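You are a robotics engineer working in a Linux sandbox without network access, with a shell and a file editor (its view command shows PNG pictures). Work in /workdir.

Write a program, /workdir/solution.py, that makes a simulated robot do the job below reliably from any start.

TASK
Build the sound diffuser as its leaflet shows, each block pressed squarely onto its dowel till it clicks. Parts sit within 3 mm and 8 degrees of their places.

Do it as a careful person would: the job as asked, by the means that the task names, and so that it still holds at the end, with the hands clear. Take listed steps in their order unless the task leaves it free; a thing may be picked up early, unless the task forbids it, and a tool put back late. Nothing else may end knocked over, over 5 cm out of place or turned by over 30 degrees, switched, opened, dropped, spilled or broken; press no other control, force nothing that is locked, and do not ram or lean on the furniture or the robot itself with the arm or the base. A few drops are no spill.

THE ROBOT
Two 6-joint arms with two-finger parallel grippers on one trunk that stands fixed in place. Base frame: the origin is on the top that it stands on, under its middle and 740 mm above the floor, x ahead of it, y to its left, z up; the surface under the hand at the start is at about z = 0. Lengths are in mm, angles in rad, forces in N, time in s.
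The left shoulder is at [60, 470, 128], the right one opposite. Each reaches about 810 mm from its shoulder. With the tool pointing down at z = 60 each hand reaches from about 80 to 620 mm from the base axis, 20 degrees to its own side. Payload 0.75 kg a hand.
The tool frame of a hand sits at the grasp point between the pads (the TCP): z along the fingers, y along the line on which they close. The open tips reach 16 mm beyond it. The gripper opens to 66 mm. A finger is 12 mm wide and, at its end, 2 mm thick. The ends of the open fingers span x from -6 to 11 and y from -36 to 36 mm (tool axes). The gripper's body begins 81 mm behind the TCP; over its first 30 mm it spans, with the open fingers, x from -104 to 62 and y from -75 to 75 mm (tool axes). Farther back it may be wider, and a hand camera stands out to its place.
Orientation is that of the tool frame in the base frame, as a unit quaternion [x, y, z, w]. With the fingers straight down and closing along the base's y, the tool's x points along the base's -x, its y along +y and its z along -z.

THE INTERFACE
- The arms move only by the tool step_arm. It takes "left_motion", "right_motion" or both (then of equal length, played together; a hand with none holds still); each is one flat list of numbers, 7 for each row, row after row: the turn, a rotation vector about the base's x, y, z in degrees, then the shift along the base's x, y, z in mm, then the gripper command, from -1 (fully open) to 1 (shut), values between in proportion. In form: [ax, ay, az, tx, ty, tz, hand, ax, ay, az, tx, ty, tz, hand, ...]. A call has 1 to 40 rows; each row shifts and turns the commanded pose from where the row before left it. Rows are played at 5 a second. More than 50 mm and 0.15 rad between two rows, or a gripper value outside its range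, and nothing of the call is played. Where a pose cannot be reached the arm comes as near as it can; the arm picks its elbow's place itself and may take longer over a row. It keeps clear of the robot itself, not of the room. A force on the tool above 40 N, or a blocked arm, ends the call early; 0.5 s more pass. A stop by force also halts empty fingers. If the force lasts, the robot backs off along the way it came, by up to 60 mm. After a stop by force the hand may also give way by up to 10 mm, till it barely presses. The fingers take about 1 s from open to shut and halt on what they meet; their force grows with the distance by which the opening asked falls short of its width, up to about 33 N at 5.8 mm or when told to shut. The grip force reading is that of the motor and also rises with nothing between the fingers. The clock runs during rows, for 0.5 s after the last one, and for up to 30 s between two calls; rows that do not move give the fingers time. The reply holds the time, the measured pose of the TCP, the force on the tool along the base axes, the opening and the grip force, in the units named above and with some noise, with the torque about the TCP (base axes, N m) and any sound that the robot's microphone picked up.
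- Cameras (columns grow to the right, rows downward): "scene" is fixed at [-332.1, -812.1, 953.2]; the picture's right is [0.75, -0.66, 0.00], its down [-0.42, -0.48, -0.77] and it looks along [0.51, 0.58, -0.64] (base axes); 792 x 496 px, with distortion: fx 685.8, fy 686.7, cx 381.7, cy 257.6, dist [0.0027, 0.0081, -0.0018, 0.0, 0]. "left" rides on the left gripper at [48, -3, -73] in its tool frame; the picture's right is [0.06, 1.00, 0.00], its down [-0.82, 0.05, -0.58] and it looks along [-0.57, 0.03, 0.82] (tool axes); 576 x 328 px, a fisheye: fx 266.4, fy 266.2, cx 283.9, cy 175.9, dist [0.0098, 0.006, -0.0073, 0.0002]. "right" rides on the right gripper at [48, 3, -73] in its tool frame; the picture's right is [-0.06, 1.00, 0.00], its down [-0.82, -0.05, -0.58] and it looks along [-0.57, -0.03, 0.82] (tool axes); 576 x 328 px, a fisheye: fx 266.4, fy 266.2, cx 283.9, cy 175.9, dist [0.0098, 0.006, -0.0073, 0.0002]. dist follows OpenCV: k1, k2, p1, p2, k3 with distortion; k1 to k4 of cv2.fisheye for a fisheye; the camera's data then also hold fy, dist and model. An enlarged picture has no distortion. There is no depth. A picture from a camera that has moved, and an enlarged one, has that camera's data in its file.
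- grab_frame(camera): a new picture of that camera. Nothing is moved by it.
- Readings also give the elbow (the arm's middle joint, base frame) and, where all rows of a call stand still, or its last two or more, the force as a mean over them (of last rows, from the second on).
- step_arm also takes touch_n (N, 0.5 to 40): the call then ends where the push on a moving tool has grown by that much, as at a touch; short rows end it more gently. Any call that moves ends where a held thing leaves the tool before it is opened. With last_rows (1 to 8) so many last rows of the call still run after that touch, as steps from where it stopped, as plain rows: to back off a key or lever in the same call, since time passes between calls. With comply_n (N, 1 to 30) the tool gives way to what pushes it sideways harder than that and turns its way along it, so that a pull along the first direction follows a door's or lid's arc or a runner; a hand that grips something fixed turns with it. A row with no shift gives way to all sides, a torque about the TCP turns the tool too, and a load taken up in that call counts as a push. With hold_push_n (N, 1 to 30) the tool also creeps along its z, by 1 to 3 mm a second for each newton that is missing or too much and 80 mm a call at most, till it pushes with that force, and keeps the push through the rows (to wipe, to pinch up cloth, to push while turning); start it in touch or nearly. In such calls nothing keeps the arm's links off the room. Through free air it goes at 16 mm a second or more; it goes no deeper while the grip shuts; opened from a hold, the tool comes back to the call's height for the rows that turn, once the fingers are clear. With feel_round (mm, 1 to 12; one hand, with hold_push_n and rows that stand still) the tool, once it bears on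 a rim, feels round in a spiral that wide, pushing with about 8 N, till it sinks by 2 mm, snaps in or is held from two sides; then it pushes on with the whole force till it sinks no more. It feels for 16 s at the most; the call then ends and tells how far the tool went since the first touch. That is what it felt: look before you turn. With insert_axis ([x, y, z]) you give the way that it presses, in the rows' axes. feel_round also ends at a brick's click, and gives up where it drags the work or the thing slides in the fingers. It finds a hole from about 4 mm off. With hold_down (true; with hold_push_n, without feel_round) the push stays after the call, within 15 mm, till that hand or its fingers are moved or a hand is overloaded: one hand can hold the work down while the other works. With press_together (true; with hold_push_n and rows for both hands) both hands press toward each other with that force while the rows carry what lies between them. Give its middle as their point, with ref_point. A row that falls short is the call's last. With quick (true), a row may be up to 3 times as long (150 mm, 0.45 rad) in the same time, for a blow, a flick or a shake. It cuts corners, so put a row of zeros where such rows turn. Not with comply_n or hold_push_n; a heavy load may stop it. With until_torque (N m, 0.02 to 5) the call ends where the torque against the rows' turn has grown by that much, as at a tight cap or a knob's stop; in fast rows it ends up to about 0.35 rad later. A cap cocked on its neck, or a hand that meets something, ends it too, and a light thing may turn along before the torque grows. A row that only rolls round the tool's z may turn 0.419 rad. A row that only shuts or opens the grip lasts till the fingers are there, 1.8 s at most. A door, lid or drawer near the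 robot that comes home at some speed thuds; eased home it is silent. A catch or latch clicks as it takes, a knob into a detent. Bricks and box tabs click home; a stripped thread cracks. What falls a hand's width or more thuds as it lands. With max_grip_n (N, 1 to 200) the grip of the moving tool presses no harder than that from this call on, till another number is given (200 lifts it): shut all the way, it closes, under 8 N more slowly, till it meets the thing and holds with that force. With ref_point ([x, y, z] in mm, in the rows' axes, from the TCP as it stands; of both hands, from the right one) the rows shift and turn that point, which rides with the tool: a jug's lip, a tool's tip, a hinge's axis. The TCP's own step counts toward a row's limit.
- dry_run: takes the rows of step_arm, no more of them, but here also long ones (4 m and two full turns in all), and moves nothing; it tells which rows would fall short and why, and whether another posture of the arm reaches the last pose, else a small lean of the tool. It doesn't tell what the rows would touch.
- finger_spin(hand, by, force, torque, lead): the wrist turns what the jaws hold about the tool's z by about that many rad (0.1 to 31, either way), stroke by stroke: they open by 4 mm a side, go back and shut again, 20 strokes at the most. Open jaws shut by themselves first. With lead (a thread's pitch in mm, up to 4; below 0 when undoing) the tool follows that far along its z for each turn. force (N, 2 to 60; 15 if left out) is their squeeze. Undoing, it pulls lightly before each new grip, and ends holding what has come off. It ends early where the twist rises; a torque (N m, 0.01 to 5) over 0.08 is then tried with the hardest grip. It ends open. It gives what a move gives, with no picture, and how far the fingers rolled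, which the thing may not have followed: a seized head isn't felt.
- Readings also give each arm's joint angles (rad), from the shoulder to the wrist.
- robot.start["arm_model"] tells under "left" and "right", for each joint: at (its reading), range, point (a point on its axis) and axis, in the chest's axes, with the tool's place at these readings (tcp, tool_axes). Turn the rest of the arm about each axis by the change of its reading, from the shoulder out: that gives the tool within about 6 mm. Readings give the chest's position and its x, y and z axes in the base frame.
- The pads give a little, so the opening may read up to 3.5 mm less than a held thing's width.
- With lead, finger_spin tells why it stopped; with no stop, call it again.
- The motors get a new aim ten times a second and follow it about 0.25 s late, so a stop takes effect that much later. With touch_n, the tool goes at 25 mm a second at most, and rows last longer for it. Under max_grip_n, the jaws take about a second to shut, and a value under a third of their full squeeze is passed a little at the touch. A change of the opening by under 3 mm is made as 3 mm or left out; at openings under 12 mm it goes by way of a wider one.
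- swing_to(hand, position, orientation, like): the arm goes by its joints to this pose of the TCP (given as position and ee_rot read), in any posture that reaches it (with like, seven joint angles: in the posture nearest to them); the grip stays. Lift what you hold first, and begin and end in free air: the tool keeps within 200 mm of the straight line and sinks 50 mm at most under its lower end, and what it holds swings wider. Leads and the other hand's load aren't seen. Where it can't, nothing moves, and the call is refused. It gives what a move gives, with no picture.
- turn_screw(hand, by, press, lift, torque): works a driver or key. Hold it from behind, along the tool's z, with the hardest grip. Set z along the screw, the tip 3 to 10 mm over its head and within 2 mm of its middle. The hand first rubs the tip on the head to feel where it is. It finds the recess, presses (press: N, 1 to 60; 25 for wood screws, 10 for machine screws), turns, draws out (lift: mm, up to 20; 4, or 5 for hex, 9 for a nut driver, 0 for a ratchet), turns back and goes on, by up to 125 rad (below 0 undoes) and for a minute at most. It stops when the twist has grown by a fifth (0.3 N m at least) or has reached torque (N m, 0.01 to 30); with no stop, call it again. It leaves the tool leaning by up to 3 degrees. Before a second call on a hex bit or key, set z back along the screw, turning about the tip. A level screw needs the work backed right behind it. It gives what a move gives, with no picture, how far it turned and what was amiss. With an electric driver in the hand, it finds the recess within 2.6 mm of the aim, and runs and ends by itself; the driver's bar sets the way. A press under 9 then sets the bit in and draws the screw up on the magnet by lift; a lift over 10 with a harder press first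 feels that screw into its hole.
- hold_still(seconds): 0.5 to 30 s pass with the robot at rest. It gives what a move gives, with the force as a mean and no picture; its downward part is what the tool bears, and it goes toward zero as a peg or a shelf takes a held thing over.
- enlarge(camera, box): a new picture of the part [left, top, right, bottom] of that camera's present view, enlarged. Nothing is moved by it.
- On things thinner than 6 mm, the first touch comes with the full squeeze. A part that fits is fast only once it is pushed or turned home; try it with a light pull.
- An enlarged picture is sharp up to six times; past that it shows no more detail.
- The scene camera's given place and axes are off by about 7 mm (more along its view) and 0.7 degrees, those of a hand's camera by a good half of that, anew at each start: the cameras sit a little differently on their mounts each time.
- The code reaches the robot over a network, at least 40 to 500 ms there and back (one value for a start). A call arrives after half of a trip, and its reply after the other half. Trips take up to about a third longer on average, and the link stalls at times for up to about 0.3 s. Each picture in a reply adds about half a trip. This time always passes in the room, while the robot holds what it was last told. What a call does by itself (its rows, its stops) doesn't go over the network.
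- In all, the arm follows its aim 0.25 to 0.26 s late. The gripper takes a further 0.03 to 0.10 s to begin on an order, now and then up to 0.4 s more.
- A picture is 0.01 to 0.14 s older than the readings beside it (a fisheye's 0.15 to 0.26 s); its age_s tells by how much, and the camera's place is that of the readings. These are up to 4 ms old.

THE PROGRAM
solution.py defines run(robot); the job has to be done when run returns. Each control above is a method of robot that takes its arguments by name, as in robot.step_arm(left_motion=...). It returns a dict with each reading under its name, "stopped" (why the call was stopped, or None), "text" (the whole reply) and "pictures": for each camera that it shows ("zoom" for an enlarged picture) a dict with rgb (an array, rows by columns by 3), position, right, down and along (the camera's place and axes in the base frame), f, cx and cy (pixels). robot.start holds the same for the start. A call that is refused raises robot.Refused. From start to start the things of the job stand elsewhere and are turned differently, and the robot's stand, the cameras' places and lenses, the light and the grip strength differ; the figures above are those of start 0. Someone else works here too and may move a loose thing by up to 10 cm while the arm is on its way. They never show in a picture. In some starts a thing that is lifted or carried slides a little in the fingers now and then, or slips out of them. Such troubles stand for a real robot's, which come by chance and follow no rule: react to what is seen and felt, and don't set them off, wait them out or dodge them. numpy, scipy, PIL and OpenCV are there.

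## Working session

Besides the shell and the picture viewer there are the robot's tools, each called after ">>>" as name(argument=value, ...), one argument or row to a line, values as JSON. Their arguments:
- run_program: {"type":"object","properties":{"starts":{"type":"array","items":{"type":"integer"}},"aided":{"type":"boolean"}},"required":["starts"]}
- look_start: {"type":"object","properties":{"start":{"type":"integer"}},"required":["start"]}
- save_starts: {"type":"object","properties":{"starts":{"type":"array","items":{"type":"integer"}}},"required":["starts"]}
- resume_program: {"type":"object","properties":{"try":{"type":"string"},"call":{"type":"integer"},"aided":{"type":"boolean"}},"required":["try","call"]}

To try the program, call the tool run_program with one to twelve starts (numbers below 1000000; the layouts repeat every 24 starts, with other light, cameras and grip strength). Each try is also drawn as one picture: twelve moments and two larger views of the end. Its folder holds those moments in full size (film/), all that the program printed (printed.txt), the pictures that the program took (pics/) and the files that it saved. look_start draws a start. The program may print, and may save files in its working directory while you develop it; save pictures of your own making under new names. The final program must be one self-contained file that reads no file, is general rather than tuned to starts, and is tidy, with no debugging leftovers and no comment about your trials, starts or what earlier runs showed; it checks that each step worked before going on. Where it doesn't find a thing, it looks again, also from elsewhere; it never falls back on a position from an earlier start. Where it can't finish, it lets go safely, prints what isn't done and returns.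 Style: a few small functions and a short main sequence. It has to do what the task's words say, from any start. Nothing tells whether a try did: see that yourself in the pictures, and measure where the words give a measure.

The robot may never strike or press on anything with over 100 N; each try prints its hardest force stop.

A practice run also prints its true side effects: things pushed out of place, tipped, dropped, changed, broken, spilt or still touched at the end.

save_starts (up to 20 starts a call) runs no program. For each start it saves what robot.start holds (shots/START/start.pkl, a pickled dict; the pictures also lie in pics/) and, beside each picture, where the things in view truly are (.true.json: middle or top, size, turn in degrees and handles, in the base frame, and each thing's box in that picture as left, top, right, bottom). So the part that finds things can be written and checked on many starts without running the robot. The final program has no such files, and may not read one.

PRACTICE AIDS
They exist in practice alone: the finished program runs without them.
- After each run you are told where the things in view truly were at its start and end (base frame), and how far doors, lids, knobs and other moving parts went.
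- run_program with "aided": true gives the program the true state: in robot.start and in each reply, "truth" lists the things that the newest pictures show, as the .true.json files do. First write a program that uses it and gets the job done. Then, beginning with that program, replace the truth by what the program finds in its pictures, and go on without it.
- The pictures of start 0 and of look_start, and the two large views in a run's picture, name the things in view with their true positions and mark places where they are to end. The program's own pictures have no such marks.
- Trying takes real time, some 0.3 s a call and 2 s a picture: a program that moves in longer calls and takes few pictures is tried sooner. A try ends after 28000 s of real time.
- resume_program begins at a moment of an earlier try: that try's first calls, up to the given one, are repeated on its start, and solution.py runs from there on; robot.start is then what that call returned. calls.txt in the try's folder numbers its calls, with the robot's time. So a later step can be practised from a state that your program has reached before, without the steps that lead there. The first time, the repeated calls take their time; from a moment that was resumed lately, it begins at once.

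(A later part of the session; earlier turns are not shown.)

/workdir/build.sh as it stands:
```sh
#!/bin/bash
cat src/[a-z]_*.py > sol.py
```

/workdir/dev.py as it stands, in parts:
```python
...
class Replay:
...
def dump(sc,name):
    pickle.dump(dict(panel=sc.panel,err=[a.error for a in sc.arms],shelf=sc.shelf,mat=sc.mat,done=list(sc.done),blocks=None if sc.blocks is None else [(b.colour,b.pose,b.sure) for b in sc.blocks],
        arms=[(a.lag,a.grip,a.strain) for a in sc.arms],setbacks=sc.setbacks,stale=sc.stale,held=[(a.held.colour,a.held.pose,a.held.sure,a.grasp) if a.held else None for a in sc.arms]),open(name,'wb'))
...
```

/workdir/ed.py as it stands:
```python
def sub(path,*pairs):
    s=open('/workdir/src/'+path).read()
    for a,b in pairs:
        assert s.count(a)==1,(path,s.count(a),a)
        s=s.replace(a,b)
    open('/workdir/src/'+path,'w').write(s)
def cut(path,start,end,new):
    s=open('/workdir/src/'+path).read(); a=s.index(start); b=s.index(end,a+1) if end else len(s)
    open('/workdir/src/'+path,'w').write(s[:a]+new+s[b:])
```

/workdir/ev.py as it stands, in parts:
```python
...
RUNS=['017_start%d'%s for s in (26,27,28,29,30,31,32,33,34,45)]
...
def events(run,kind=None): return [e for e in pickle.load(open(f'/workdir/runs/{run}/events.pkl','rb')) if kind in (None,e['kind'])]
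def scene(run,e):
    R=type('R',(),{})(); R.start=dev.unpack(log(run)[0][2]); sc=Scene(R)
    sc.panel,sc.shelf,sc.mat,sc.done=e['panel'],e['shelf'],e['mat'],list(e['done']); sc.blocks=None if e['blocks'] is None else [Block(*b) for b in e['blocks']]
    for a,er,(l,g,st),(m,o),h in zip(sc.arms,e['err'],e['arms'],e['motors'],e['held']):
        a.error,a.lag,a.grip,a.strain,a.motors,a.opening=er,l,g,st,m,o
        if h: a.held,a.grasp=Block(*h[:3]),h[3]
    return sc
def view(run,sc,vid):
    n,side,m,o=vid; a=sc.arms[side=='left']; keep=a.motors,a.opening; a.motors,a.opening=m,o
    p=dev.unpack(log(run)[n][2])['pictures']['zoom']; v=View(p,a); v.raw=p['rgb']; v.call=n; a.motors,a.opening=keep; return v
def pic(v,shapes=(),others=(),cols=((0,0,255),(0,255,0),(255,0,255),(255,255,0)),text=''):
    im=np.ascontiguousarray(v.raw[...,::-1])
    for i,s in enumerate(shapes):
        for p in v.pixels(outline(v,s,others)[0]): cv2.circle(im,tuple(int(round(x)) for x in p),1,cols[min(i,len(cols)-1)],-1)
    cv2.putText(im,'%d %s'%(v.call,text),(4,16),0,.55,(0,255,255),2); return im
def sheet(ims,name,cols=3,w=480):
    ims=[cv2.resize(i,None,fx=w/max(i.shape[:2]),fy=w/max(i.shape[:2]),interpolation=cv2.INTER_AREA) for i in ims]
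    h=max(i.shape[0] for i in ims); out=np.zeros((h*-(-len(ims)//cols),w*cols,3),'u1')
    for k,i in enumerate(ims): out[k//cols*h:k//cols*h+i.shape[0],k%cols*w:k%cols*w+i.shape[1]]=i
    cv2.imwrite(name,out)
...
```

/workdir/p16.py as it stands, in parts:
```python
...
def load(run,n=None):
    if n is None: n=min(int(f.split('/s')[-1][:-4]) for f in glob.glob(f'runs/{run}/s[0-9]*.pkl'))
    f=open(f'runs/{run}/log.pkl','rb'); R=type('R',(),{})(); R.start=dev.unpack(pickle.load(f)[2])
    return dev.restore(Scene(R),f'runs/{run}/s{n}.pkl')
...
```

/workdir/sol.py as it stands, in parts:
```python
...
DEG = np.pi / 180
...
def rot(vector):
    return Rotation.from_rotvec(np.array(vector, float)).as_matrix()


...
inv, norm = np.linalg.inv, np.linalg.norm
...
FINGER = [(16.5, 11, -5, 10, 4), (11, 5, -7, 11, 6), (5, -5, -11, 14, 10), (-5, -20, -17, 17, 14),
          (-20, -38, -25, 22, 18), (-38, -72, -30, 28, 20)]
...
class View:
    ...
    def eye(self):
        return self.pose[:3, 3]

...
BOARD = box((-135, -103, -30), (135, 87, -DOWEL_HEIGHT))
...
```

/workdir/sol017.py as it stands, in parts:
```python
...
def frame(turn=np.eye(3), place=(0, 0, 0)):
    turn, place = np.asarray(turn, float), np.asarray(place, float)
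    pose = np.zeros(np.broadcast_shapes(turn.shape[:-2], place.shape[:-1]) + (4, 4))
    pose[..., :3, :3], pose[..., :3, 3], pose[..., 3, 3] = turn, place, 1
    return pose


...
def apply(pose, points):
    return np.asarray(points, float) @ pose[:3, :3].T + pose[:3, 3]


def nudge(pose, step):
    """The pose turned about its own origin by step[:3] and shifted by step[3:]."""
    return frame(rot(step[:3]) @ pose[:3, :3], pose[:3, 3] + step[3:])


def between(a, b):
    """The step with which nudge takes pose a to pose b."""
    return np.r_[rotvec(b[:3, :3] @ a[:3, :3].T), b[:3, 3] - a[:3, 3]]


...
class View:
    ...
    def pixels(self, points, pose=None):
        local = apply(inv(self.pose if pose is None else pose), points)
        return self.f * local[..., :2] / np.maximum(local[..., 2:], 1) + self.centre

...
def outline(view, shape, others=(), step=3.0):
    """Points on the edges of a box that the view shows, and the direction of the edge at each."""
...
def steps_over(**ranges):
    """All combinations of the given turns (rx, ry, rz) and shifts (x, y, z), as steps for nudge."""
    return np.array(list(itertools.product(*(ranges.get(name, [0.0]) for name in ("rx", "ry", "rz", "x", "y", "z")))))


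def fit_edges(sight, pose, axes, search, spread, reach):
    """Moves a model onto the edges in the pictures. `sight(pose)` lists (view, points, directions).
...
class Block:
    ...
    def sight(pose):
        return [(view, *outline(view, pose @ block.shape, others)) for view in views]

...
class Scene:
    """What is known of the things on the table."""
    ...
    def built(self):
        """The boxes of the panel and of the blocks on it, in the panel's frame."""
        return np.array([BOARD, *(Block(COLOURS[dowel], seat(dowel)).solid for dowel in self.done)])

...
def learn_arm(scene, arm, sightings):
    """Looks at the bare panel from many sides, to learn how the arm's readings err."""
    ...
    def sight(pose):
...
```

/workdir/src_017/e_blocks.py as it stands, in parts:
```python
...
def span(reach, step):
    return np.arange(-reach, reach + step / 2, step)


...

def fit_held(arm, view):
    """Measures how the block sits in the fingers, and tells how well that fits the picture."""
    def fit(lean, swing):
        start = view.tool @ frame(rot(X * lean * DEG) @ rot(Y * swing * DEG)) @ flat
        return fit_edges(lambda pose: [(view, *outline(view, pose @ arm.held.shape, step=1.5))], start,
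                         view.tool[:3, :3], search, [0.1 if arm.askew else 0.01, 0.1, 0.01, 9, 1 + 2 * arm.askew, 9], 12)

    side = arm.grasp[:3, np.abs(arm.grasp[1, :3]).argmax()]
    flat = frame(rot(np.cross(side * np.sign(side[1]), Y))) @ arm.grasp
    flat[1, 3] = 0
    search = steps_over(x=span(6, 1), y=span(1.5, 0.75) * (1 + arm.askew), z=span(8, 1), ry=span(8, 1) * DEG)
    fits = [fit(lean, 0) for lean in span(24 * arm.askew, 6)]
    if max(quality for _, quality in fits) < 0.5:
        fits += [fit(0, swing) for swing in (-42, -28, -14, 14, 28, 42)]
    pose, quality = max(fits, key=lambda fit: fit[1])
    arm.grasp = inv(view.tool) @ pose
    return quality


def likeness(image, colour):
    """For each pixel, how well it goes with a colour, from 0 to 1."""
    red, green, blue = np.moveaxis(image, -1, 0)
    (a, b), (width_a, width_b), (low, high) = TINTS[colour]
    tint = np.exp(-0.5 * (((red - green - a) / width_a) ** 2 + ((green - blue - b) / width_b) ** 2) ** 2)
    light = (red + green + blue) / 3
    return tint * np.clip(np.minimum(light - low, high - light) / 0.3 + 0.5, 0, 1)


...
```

View /tmp/a.png

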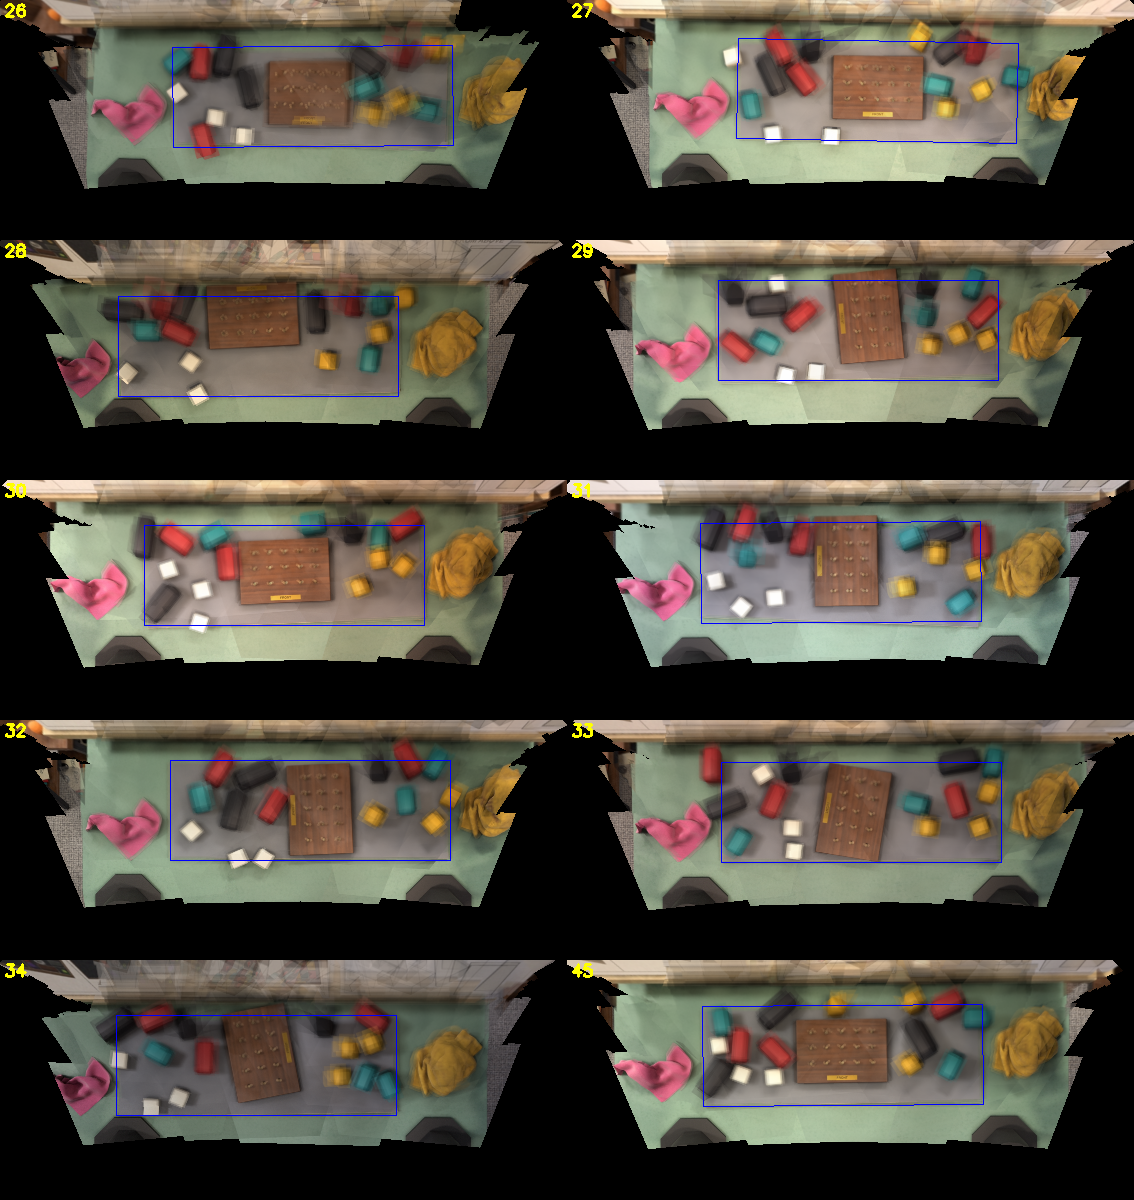

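```bash
cd /workdir; cat > q6.py <<'EOF'
import sys; sys.path.insert(0,'/workdir')
import dev,sol017 as sol,numpy as np,pickle; from sol017 import *
np.set_printoptions(suppress=True,linewidth=250,precision=1)
for s in sys.argv[1:]:
    run='017_start'+s; R=dev.Replay(run); sc=Scene(R); S=[]
    look=sol.look
    def look2(arm,*a,**k):
        v=look(arm,*a,**k); v.call=R.n; return v
    sol.look=look2
    for a in sc.arms: learn_arm(sc,a,S)
    sol.look=look
    print(s,'n',len(S),'panel',sc.panel[:3,3],'tilt',sc.panel[2,:2]/DEG)
    for a in sc.arms: print('  ',a.side,a.error[:6]*1e3,a.error[6:9]*1e3,a.error[9:12],a.error[12:15]*1e3,a.error[15:])
    out=[]
    for v,p,c in S:
        off=(v.pixels(apply(sc.panel,DOWELS))-p)[c]/v.f*1e3; out.append('%d%s:%d/%.1f/%.1f'%(v.call,v.arm.side[0],c.sum(),norm(off.mean(0)),(off-off.mean(0)).std()))
    print('  ',' '.join(out),flush=True)
    pickle.dump([(v.call,v.arm.side,v.motors,v.opening,p,c) for v,p,c in S],open(f'runs/{run}/sight.pkl','wb'))
EOF
python3 q6.py 26 27 28 29 30 > /tmp/o1 & python3 q6.py 31 32 33 34 45 > /tmp/o2; wait; cat /tmp/o1 /tmp/o2
```

```text
26 n 20 panel [366.  -91.3  48.1] tilt [ 1.9 -2. ]
   right [-14.5  23.7 -18.4  81.5  58.2  41.7] [-23.8   9.1  -0. ] [ 1.5  2.8 -3.8] [ 16.4 -42.7  -6.9] [ 13.9   5.6 -36.3]
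   left [  8.5   7.1  -2.6  35.8  18.7 -53.1] [-33.6  27.4  -0. ] [-1.5 -2.9  0.1] [ 4.6 -1.2  0.7] [-1.7 -1.3 -0.1]
   3r:15/33.8/3.0 5r:15/23.6/5.9 7r:15/40.5/7.0 9r:14/62.0/14.9 11r:15/41.4/5.8 13r:13/67.4/14.6 16r:14/35.5/3.9 18r:14/15.7/4.3 20r:14/60.9/9.9 22r:15/9.8/1.7 24r:15/21.3/2.8 27l:15/1.6/0.3 29l:15/0.7/0.6 31l:15/1.5/0.3 33l:15/0.9/0.2 36l:15/2.1/0.3 38l:15/1.9/0.4 42l:14/0.7/0.3 44l:15/0.2/0.2 46l:15/0.8/0.2
27 n 20 panel [383.5 -83.9  39.3] tilt [-0.1  0. ]
   right [ -3.5   6.3  -1.3 -27.5  30.    1.2] [-2.8 -5.3 -0. ] [1.5 0.1 0.2] [1.7 1.7 0.1] [-6.1  1.9  5. ]
   left [ 19.    1.6  -4.4 -18.7 -41.2 -16.6] [ 1.8  0.6 -0. ] [-1.5 -0.1  0.1] [-1.2 -1.9  0.1] [1.5 2.3 0.5]
   3r:15/1.7/0.5 5r:15/3.1/0.7 7r:15/1.3/0.7 9r:13/2.2/1.0 11r:13/2.8/0.3 13r:15/1.3/0.3 16r:15/0.2/0.4 18r:15/1.5/0.3 20r:14/2.2/0.9 22r:15/1.2/0.2 24r:15/0.8/0.3 27l:15/0.5/0.3 29l:15/0.3/0.2 31l:15/0.6/0.1 33l:15/0.5/0.2 36l:14/0.6/0.2 38l:15/1.2/0.2 42l:15/0.7/0.2 44l:15/0.3/0.1 46l:15/0.9/0.2
28 n 21 panel [405.3  90.   40.1] tilt [0.1 0.6]
   right [ -9.8   4.7   0.8  31.6  34.  -88.8] [-0.4 -7.5 -0. ] [-0.1 -2.4  0.1] [ 4.3  6.1 -1.2] [-1.9 -2.6  3. ]
   left [-10.9  -6.9  -4.4  32.1  48.8  27.6] [3.1 3.  0. ] [ 0.1  2.4 -0.1] [ 1.1 -3.3 -0.3] [ 1.1  0.2 -0.3]
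   5r:15/3.6/0.2 7r:14/2.2/1.3 9r:15/1.1/0.3 11r:15/2.4/0.4 13r:15/0.4/0.2 15r:15/1.5/0.3 17r:15/3.9/0.3 19r:15/1.3/0.3 21r:15/4.3/1.2 24r:15/0.8/0.2 26r:15/1.8/0.2 29l:15/1.8/0.2 31l:15/1.5/0.2 33l:15/2.0/0.2 35l:15/1.3/0.2 38l:15/2.3/0.3 40l:13/0.4/0.4 42l:15/0.3/0.3 44l:15/5.8/0.4 46l:15/1.8/0.2 48l:15/0.9/0.2
29 n 21 panel [410.  -63.3  39.4] tilt [0.1 0. ]
   right [ 20.6   0.7  -4.3 -52.5  25.7 -19. ] [-8.5  0.6  0. ] [-0.3  2.5  0.2] [ 2.  -1.7 -0.2] [-3.1 -3.2  0.6]
   left [ 16.4  -2.8  12.3 -55.4  22.   23.1] [ 9.6 -5.9 -0. ] [ 0.3 -2.5  0.1] [-1.1  1.  -0.6] [3.6 3.8 0.4]
   3r:15/0.9/0.4 5r:15/1.0/0.3 7r:15/0.8/0.3 9r:15/0.6/0.2 11r:15/1.1/0.3 14r:15/1.8/0.3 16r:14/0.8/0.3 18r:15/1.1/0.2 20r:15/0.7/0.2 22r:15/0.8/0.2 24r:15/1.3/0.2 27l:15/3.6/0.3 29l:15/2.5/0.6 31l:15/2.8/0.4 33l:15/2.2/0.4 35l:15/2.8/0.4 37l:15/5.1/1.3 39l:15/2.9/0.8 41l:15/1.5/0.4 43l:15/1.3/0.2 45l:15/3.0/0.3
30 n 21 panel [373.6  -3.6  38.8] tilt [ 0.  -0.1]
   right [ 14.4   3.7   2.2 -45.6  -6.3  -4.9] [-4.9 -3.1  0. ] [-0.2  1.9  0.3] [ 0.6 -0.9 -0.1] [-4.3  1.5  5.5]
   left [ 12.1   7.5   0.3 -38.8  -1.6  30.6] [ 5.4 -6.  -0. ] [ 0.2 -1.9  0.3] [ 4.9  1.3 -0.5] [-1.3  2.   0.5]
   3r:15/1.2/0.2 5r:15/0.7/0.3 7r:14/0.7/0.6 9r:15/0.6/0.1 11r:14/1.3/0.2 13r:15/1.3/0.5 15r:15/0.3/0.1 17r:15/0.7/0.1 19r:14/0.7/0.1 21r:15/0.4/0.1 23r:15/0.3/0.1 26l:15/0.5/0.3 28l:15/0.3/0.3 30l:15/1.2/0.2 32l:14/0.9/0.4 35l:15/0.6/0.3 37l:15/0.5/0.1 39l:15/0.6/0.2 41l:15/1.0/0.6 43l:15/0.9/0.2 45l:15/0.5/0.3
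31 n 19 panel [395.6   4.5  39.8] tilt [-0.2 -0. ]
   right [ 5.1 -0.6 -2.1 -3.  -6.4 18.1] [-3.4 -2.3  0. ] [-1.2 -0.2 -0. ] [ 1.6 -3.5  0.3] [-4.1 -1.5  2.6]
   left [-13.   -2.   -3.3  20.7  33.6 -24.3] [0.5 2.7 0. ] [1.2 0.2 0.1] [0.5 0.7 0.3] [-1.5 -0.2  1.7]
   3r:15/0.9/0.4 7r:15/0.2/0.2 9r:15/1.6/0.2 11r:15/2.2/0.2 15r:14/2.1/0.8 18r:15/1.6/0.2 20r:15/2.5/0.6 22r:15/0.8/0.1 24r:15/0.7/0.2 27l:15/0.3/0.3 29l:15/1.0/0.5 31l:15/3.6/0.4 33l:15/2.2/0.5 35l:13/1.1/0.7 37l:15/3.6/0.6 39l:15/1.5/0.3 41l:15/1.7/0.7 43l:15/0.4/0.2 45l:15/1.2/0.1
32 n 20 panel [ 370.8 -118.    40.1] tilt [-0.1  0.1]
   right [ 18.   -4.9 -10.1 -64.7 -12.4  11.7] [-6.3  7.4  0. ] [-0.7  2.  -0.2] [4.9 0.1 0.2] [-0.9 -0.3  0.7]
   left [  7.8   5.9  -1.6 -26.1 -27.1  -2.8] [ 0.9 -6.2 -0. ] [ 0.7 -2.   0.1] [ 3.2 -6.5 -0. ] [0.2 1.5 1.1]
   3r:15/1.0/0.6 5r:15/3.4/0.3 7r:15/1.0/0.3 9r:15/2.3/0.3 11r:13/2.1/0.1 14r:15/1.7/0.2 16r:15/2.8/0.4 18r:13/1.9/0.3 22r:15/2.2/0.4 24r:15/1.8/0.3 27l:14/0.2/0.3 29l:13/0.8/0.2 31l:15/1.6/0.1 34l:15/0.2/0.2 36l:15/0.4/0.3 38l:15/1.1/0.2 40l:15/1.3/0.2 42l:14/0.7/0.1 44l:15/0.2/0.1 46l:15/1.0/0.1
33 n 21 panel [359.9 -18.6  39.9] tilt [-0.1 -0. ]
   right [  37.4   -6.5   -3.7 -111.2   -5.5   35.8] [-11.2   1.1   0. ] [-1.7  3.7 -0.1] [ 5.3 -4.5  0.3] [1.3 3.5 0.9]
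   left [ 12.1  -5.4   6.8 -51.8  14.   33.3] [ 4.9 -0.8 -0. ] [ 1.7 -3.7  0.2] [ 1.3  2.4 -0.6] [ 2.7  2.7 -0.2]
   3r:14/1.3/0.4 5r:15/1.0/0.6 7r:15/1.3/0.3 9r:15/1.3/0.5 11r:15/0.8/0.5 14r:15/0.2/0.4 16r:15/1.6/0.6 18r:15/1.4/0.3 20r:15/1.8/0.3 22r:15/1.0/0.4 24r:15/2.6/0.2 27l:13/0.7/0.3 29l:15/1.0/0.2 31l:15/0.7/0.3 33l:15/0.4/0.2 36l:14/1.1/0.4 38l:14/0.7/0.1 40l:15/0.3/0.1 42l:15/0.3/0.2 45l:15/0.9/0.1 47l:15/0.1/0.1
34 n 19 panel [358.3  75.   39.8] tilt [ 0. -0.]
   right [  2.8   8.3  -9.1 -13.6  35.  -47.9] [-0.9 -2.9  0. ] [1.8 2.1 0.3] [-5.5  5.5 -0.4] [ 2.4 -2.9  2.4]
   left [ 30.4  -2.3  -8.7 -98.9  12.5 -12.3] [14.5  1.7 -0. ] [-1.8 -2.1 -0.2] [-1.5 -4.6  0.1] [-5.1  3.6  3.5]
   3r:15/1.4/0.3 5r:15/1.5/0.8 7r:15/0.1/0.4 9r:15/0.9/0.3 11r:15/0.8/0.3 14r:15/1.3/0.4 16r:13/0.2/0.2 18r:14/0.6/0.2 20r:14/0.3/0.7 22r:13/1.2/0.4 24r:15/0.4/0.2 27l:15/2.1/0.2 33l:15/3.5/0.7 36l:15/1.4/0.7 38l:14/1.9/0.2 40l:15/1.2/0.7 42l:15/0.5/0.4 44l:15/1.5/0.8 46l:14/0.5/0.3
45 n 20 panel [372.6  24.7  39. ] tilt [ 0.  -0.1]
   right [-6.4  3.  -2.7 53.1  3.4  5.8] [-0.  -2.6 -0. ] [2.3 0.  0.5] [-0.1 -0.7 -0.1] [ 0.5  0.3 -7.5]
   left [  28.6    1.9    0.9 -107.2    9.5  -67.9] [12.  -4.9 -0. ] [-2.3 -0.  -0. ] [-7.6 -6.5  0.9] [ 3.9  0.9 -4.1]
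   3r:15/1.4/0.4 5r:15/1.5/0.8 7r:15/0.8/0.3 9r:15/1.7/0.3 11r:15/2.5/0.2 13r:15/1.3/0.5 15r:15/2.1/0.2 17r:15/3.0/0.5 19r:15/1.0/0.4 21r:15/0.5/0.3 23r:15/2.4/0.1 26l:15/2.6/0.5 30l:13/5.2/0.6 32l:15/1.1/0.4 35l:15/2.7/0.3 37l:15/3.0/0.6 39l:15/3.3/1.2 41l:15/0.8/0.3 43l:15/1.8/0.2 45l:15/1.2/0.3
```

```bash
cd /workdir; cat > q7.py <<'EOF'
from ev import *
run='017_start26'; e=events(run)[0]; sc=scene(run,e); ims=[]
for n,side,m,o,p,c in pickle.load(open(f'runs/{run}/sight.pkl','rb')):
    if n in (9,13,20):
        v=view(run,sc,(n,side,m,o)); im=pic(v)
        for x,k in zip(p,c): cv2.circle(im,tuple(int(t) for t in x),6,(0,255,0) if k else (0,0,255),1)
        ims.append(im)
run='017_start45'; e=events(run,'fit_panel')[0]; sc=scene(run,e); v=view(run,sc,e['views'][0]); ims.append(pic(v,[e['result'][0]@BOARD],text='%.2f'%e['result'][1]))
for run in RUNS[1:9]:
    E=[e for e in events(run,'fit_panel') if len(e['views'])==1]; q=[e['result'][1] for e in E]; print(run,np.round(np.sort(q)[:4],2).tolist())
    if min(q)<.42:
        e=E[np.argmin(q)]; sc=scene(run,e); v=view(run,sc,e['views'][0]); ims.append(pic(v,e['result'][0]@sc.built(),e['result'][0]@sc.built(),text='%s %.2f'%(run[-2:],e['result'][1])))
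sheet(ims[:6],'/tmp/a.png',3,430)
EOF
python3 q7.py
```

```text
017_start27 [0.44, 0.46, 0.46, 0.47]
017_start28 [0.39, 0.4, 0.44, 0.45]
017_start29 [0.4, 0.49, 0.49, 0.51]
017_start30 [0.43, 0.46, 0.5, 0.53]
017_start31 [0.46, 0.5, 0.51, 0.51]
017_start32 [0.42, 0.43, 0.48, 0.51]
017_start33 [0.33, 0.44, 0.45, 0.48]
017_start34 [0.56, 0.6, 0.62, 0.66]
```

View /tmp/a.png

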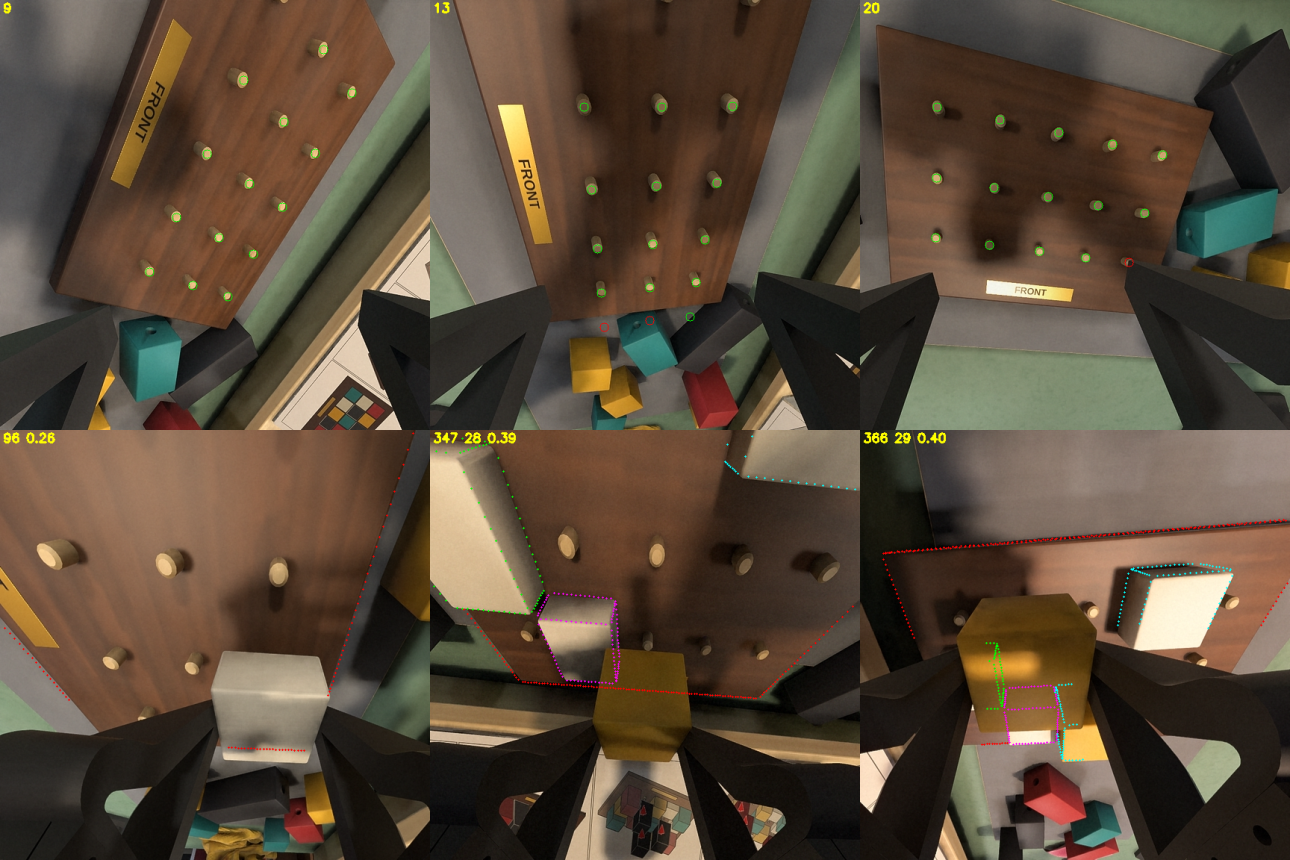

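```bash
cd /workdir
cat > q8.py <<'EOF'
from ev import *
ims=[]; allq=[]
for run in RUNS:
    for e in events(run,'fit_held'):
        k=e['view'][1]=='left'; g0,g1=e['held'][k][3],e['after']['held'][k][3]; d=between(g0,g1); allq.append(e['result'])
        if e['result']<.56 or abs(d[1])>8*DEG:
            sc=scene(run,e); v=view(run,sc,e['view']); b=sc.arms[k].held
            print(run,e['n'],b.colour,'%.2f'%e['result'],d[:3]/DEG,d[3:])
            ims.append(pic(v,[v.tool@g0@b.shape,v.tool@g1@b.shape],text='%s %.2f %d'%(run[-2:],e['result'],d[1]/DEG)))
print(len(allq),np.percentile(allq,[1,5,25,50,75]).round(2).tolist())
sheet(ims[:16],'/tmp/a.png',4,330)
EOF
python3 q8.py
```

```text
017_start27 196 white 0.51 [-0.2 -0.6  0.3] [-2.2  1.   1.9]
017_start28 252 white 0.55 [-0.2 -2.9  0.2] [ 0.9 -0.8 -4.7]
017_start29 186 white 0.55 [-0.   5.4  0.2] [ 0.5 -0.4 -0.2]
017_start31 179 white 0.53 [-0.2  2.  -0.1] [ 1.8  1.5 -3.7]
017_start32 558 teal 0.51 [ 0.2 -4.3 -0.2] [1.7 0.2 4.2]
017_start32 573 teal 0.45 [-0.  17.5  0.1] [ 5.5 -2.1 -4.6]
017_start32 593 teal 0.25 [-0.1 39.1 -0.1] [ 8.8  1.5 15.3]
017_start32 974 red 0.80 [ -0.2 -21.6  -0.1] [-7.8  0.1  4.2]
017_start33 184 white 0.40 [-11.3  -0.1  -0.4] [-0.2  1.4  0.1]
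017_start33 186 white 0.53 [-0.2  1.1 -0.1] [ 0.7  0.3 -4.5]
017_start34 94 white 0.50 [-0.1 35.6 -0. ] [13.7 -1.2 -9.2]
017_start34 96 white 0.54 [-0.1 18.4  0.1] [-6.4  1.5 -1.9]
017_start34 118 white 0.46 [ 0.1 -5.1 -0. ] [-3.5 -2.2  9.7]
017_start34 148 white 0.50 [ 0.  21.1 -0.1] [10.7 -0.1 -2.9]
017_start34 298 white 0.54 [-0.1  5.6  0.6] [ 2.6 -2.4 -3. ]
325 [0.47, 0.59, 0.77, 0.83, 0.89]
```

View /tmp/a.png

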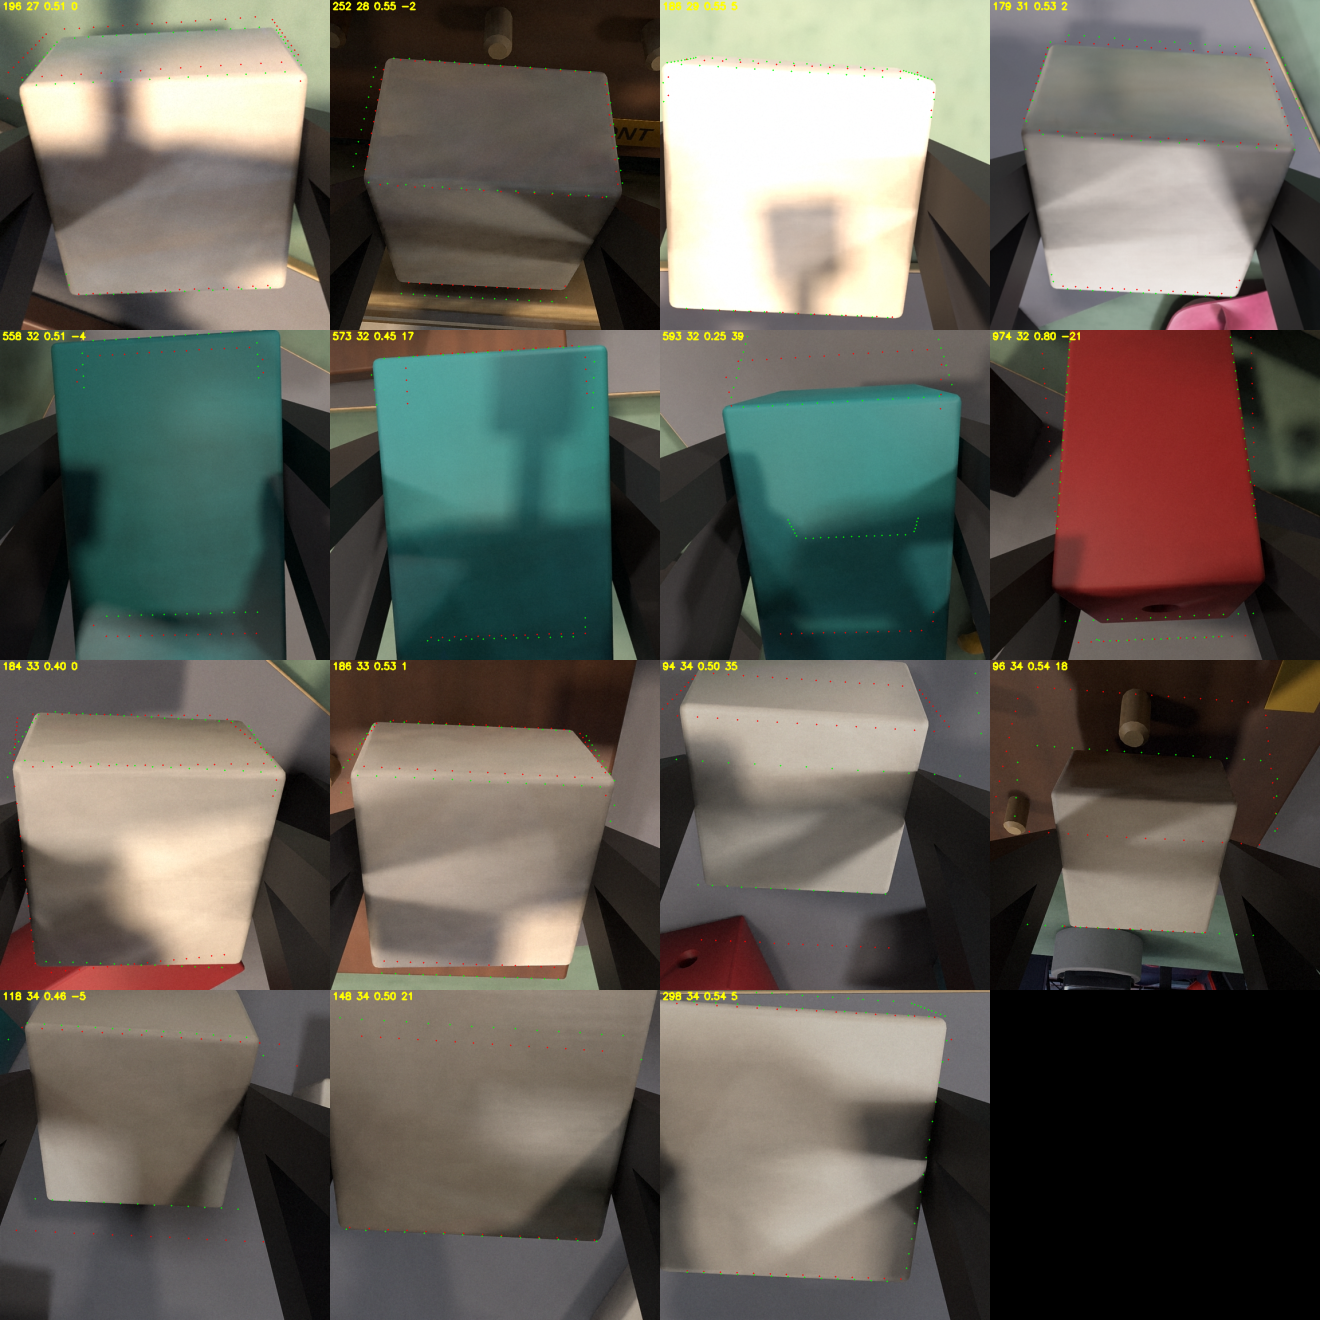

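```bash
cd /workdir; cat > /tmp/e2.py <<'EOF'
import sys; sys.path.insert(0,'/workdir')
from ed import *
cut('e_blocks.py','def fit_held','def likeness','''def fit_held(arm, view):
    """Measures how the block sits in the fingers, and tells how well that fits the picture."""
    def fit(step):
        pose, quality = fit_edges(lambda pose: [(view, *outline(view, pose @ arm.held.shape, step=1.5))],
                                  view.tool @ nudge(np.eye(4), step) @ flat, view.tool[:3, :3], search, spread, 12)
        return inv(view.tool) @ pose, quality

    view.hand = view.hand[2 * len(FINGER):]         # the camera looks between the fingers
    side = arm.grasp[:3, np.abs(arm.grasp[1, :3]).argmax()]
    flat = frame(rot(np.cross(side * np.sign(side[1]), Y))) @ arm.grasp
    flat[1, 3] = 0
    search = steps_over(x=span(6, 1), y=span(1.5, 0.75) * (1 + arm.askew), z=span(8, 1), ry=span(8, 1) * DEG)
    spread = [0.1 if arm.askew else 0.01, 0.1, 0.01, 9, 1 + 2 * arm.askew, 9]
    fits = [fit(step) for step in steps_over(rx=span(24 * arm.askew, 6) * DEG)]
    if max(quality for _, quality in fits) < 0.7:
        fits += [fit(step) for step in steps_over(x=span(9, 9), z=span(11, 11), ry=span(39, 13) * DEG)]
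    arm.grasp, quality = max(fits, key=lambda f: f[1] - norm(between(flat, f[0]) * np.repeat([0.2, 0.004], 3)))
    return quality


''')
EOF
python3 /tmp/e2.py; ./build.sh; cat > q9.py <<'EOF'
from ev import *
import time
ims=[]; allq=[]; D=[]
for run in RUNS:
    last=None; t=time.time()
    for e in events(run,'fit_held'):
        k=e['view'][1]=='left'; sc=scene(run,e); a=sc.arms[k]; v=view(run,sc,e['view']); old=e['after']['held'][k][3]
        first=norm(e['held'][k][1]-last[0])>1e-6 if last else True
        if not first: a.grasp=last[1]
        g0=a.grasp; q=fit_held(a,v); d=between(g0,a.grasp); allq.append(q); last=(e['held'][k][1],a.grasp)
        f=apply(a.grasp,-Z*a.held.length/2)-apply(g0,-Z*a.held.length/2)
        if not first: D.append(np.r_[d[1]/DEG,f])
        if q<.62 or abs(d[1])>3*DEG or norm(d[3:])>4:
            print(run,e['n'],a.held.colour,'first' if first else '','%.2f (old %.2f)'%(q,e['result']),d[:3]/DEG,d[3:],a.opening)
            ims.append(pic(v,[v.tool@g0@a.held.shape,v.tool@a.grasp@a.held.shape],text='%s %.2f %d'%(run[-2:],q,d[1]/DEG)))
print(len(allq),np.percentile(allq,[1,5,25,50,75]).round(2).tolist()); print(np.percentile(np.abs(D),[50,90,97],axis=0))
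sheet(ims[:25],'/tmp/a.png',5,270)
EOF
python3 q9.py
```

```text
017_start27 196 white first 0.61 (old 0.51) [-0.1  0.6  0.3] [-2.3  1.   1.8] 43.2
017_start27 898 red first 0.84 (old 0.82) [-7.8  7.7  0.1] [-2.9  0.3  2.1] 43.7
017_start27 918 red  0.82 (old 0.78) [1.  0.1 0.8] [ 0.9 -0.  -5.3] 43.7
017_start28 188 white  0.82 (old 0.86) [ 0.2 -0.2 -0.3] [-3.7 -0.4 -8.5] 42.8
017_start29 184 white first 0.78 (old 0.63) [-0.  -3.1 -0. ] [ 1.4 -1.9 -1.4] 43.1
017_start29 679 red  0.82 (old 0.77) [0.1 0.3 0.3] [ 1.4  0.  -8.8] 43.1
017_start32 558 teal  0.90 (old 0.51) [ 0.3  0.3 -0.6] [  6.6   0.2 -12. ] 43.0
017_start32 593 teal  0.86 (old 0.25) [-0.2 13.8  0.2] [-4.6 -0.3  1.3] 43.0
017_start32 777 red  0.96 (old 0.61) [ 0.2 -0.5 -0.1] [-7.1 -0.4 -7.9] 43.0
017_start32 794 red  0.77 (old 0.73) [-0.1  0.7  0. ] [-5.9  0.5 -6.6] 43.0
017_start32 974 red first 0.89 (old 0.80) [ -0. -22.   0.] [-3.4  0.1  8.7] 43.0
017_start33 184 white first 0.49 (old 0.40) [-11.4   0.5  -0.1] [-0.3  2.3 -0. ] 43.6
017_start33 186 white  0.52 (old 0.53) [-0.1  1.  -0.1] [-0.3 -0.2 -0.4] 43.6
017_start33 653 red  0.90 (old 0.77) [ 0.1 -4.1 -0.1] [ 0.  -0.3  2.8] 43.0
017_start34 94 white first 0.78 (old 0.50) [-0.   7.7 -0.1] [ 0.  -0.3 17.9] 42.9
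017_start34 118 white  0.67 (old 0.46) [-0.  -5.2 -0. ] [-1.2 -0.2 -0.1] 42.9
017_start34 134 white  0.94 (old 0.77) [-0.2 -4.4  0.3] [ 10.4   0.5 -13.5] 42.9
017_start45 116 white  0.76 (old 0.77) [ 0.2  0.8 -0.1] [ -3.    0.  -10.6] 43.0
325 [0.64, 0.71, 0.77, 0.83, 0.88]
[[0.3 0.3 0.2 0.3]
 [0.9 0.9 0.5 1. ]
 [2.  3.7 0.7 8.4]]
```

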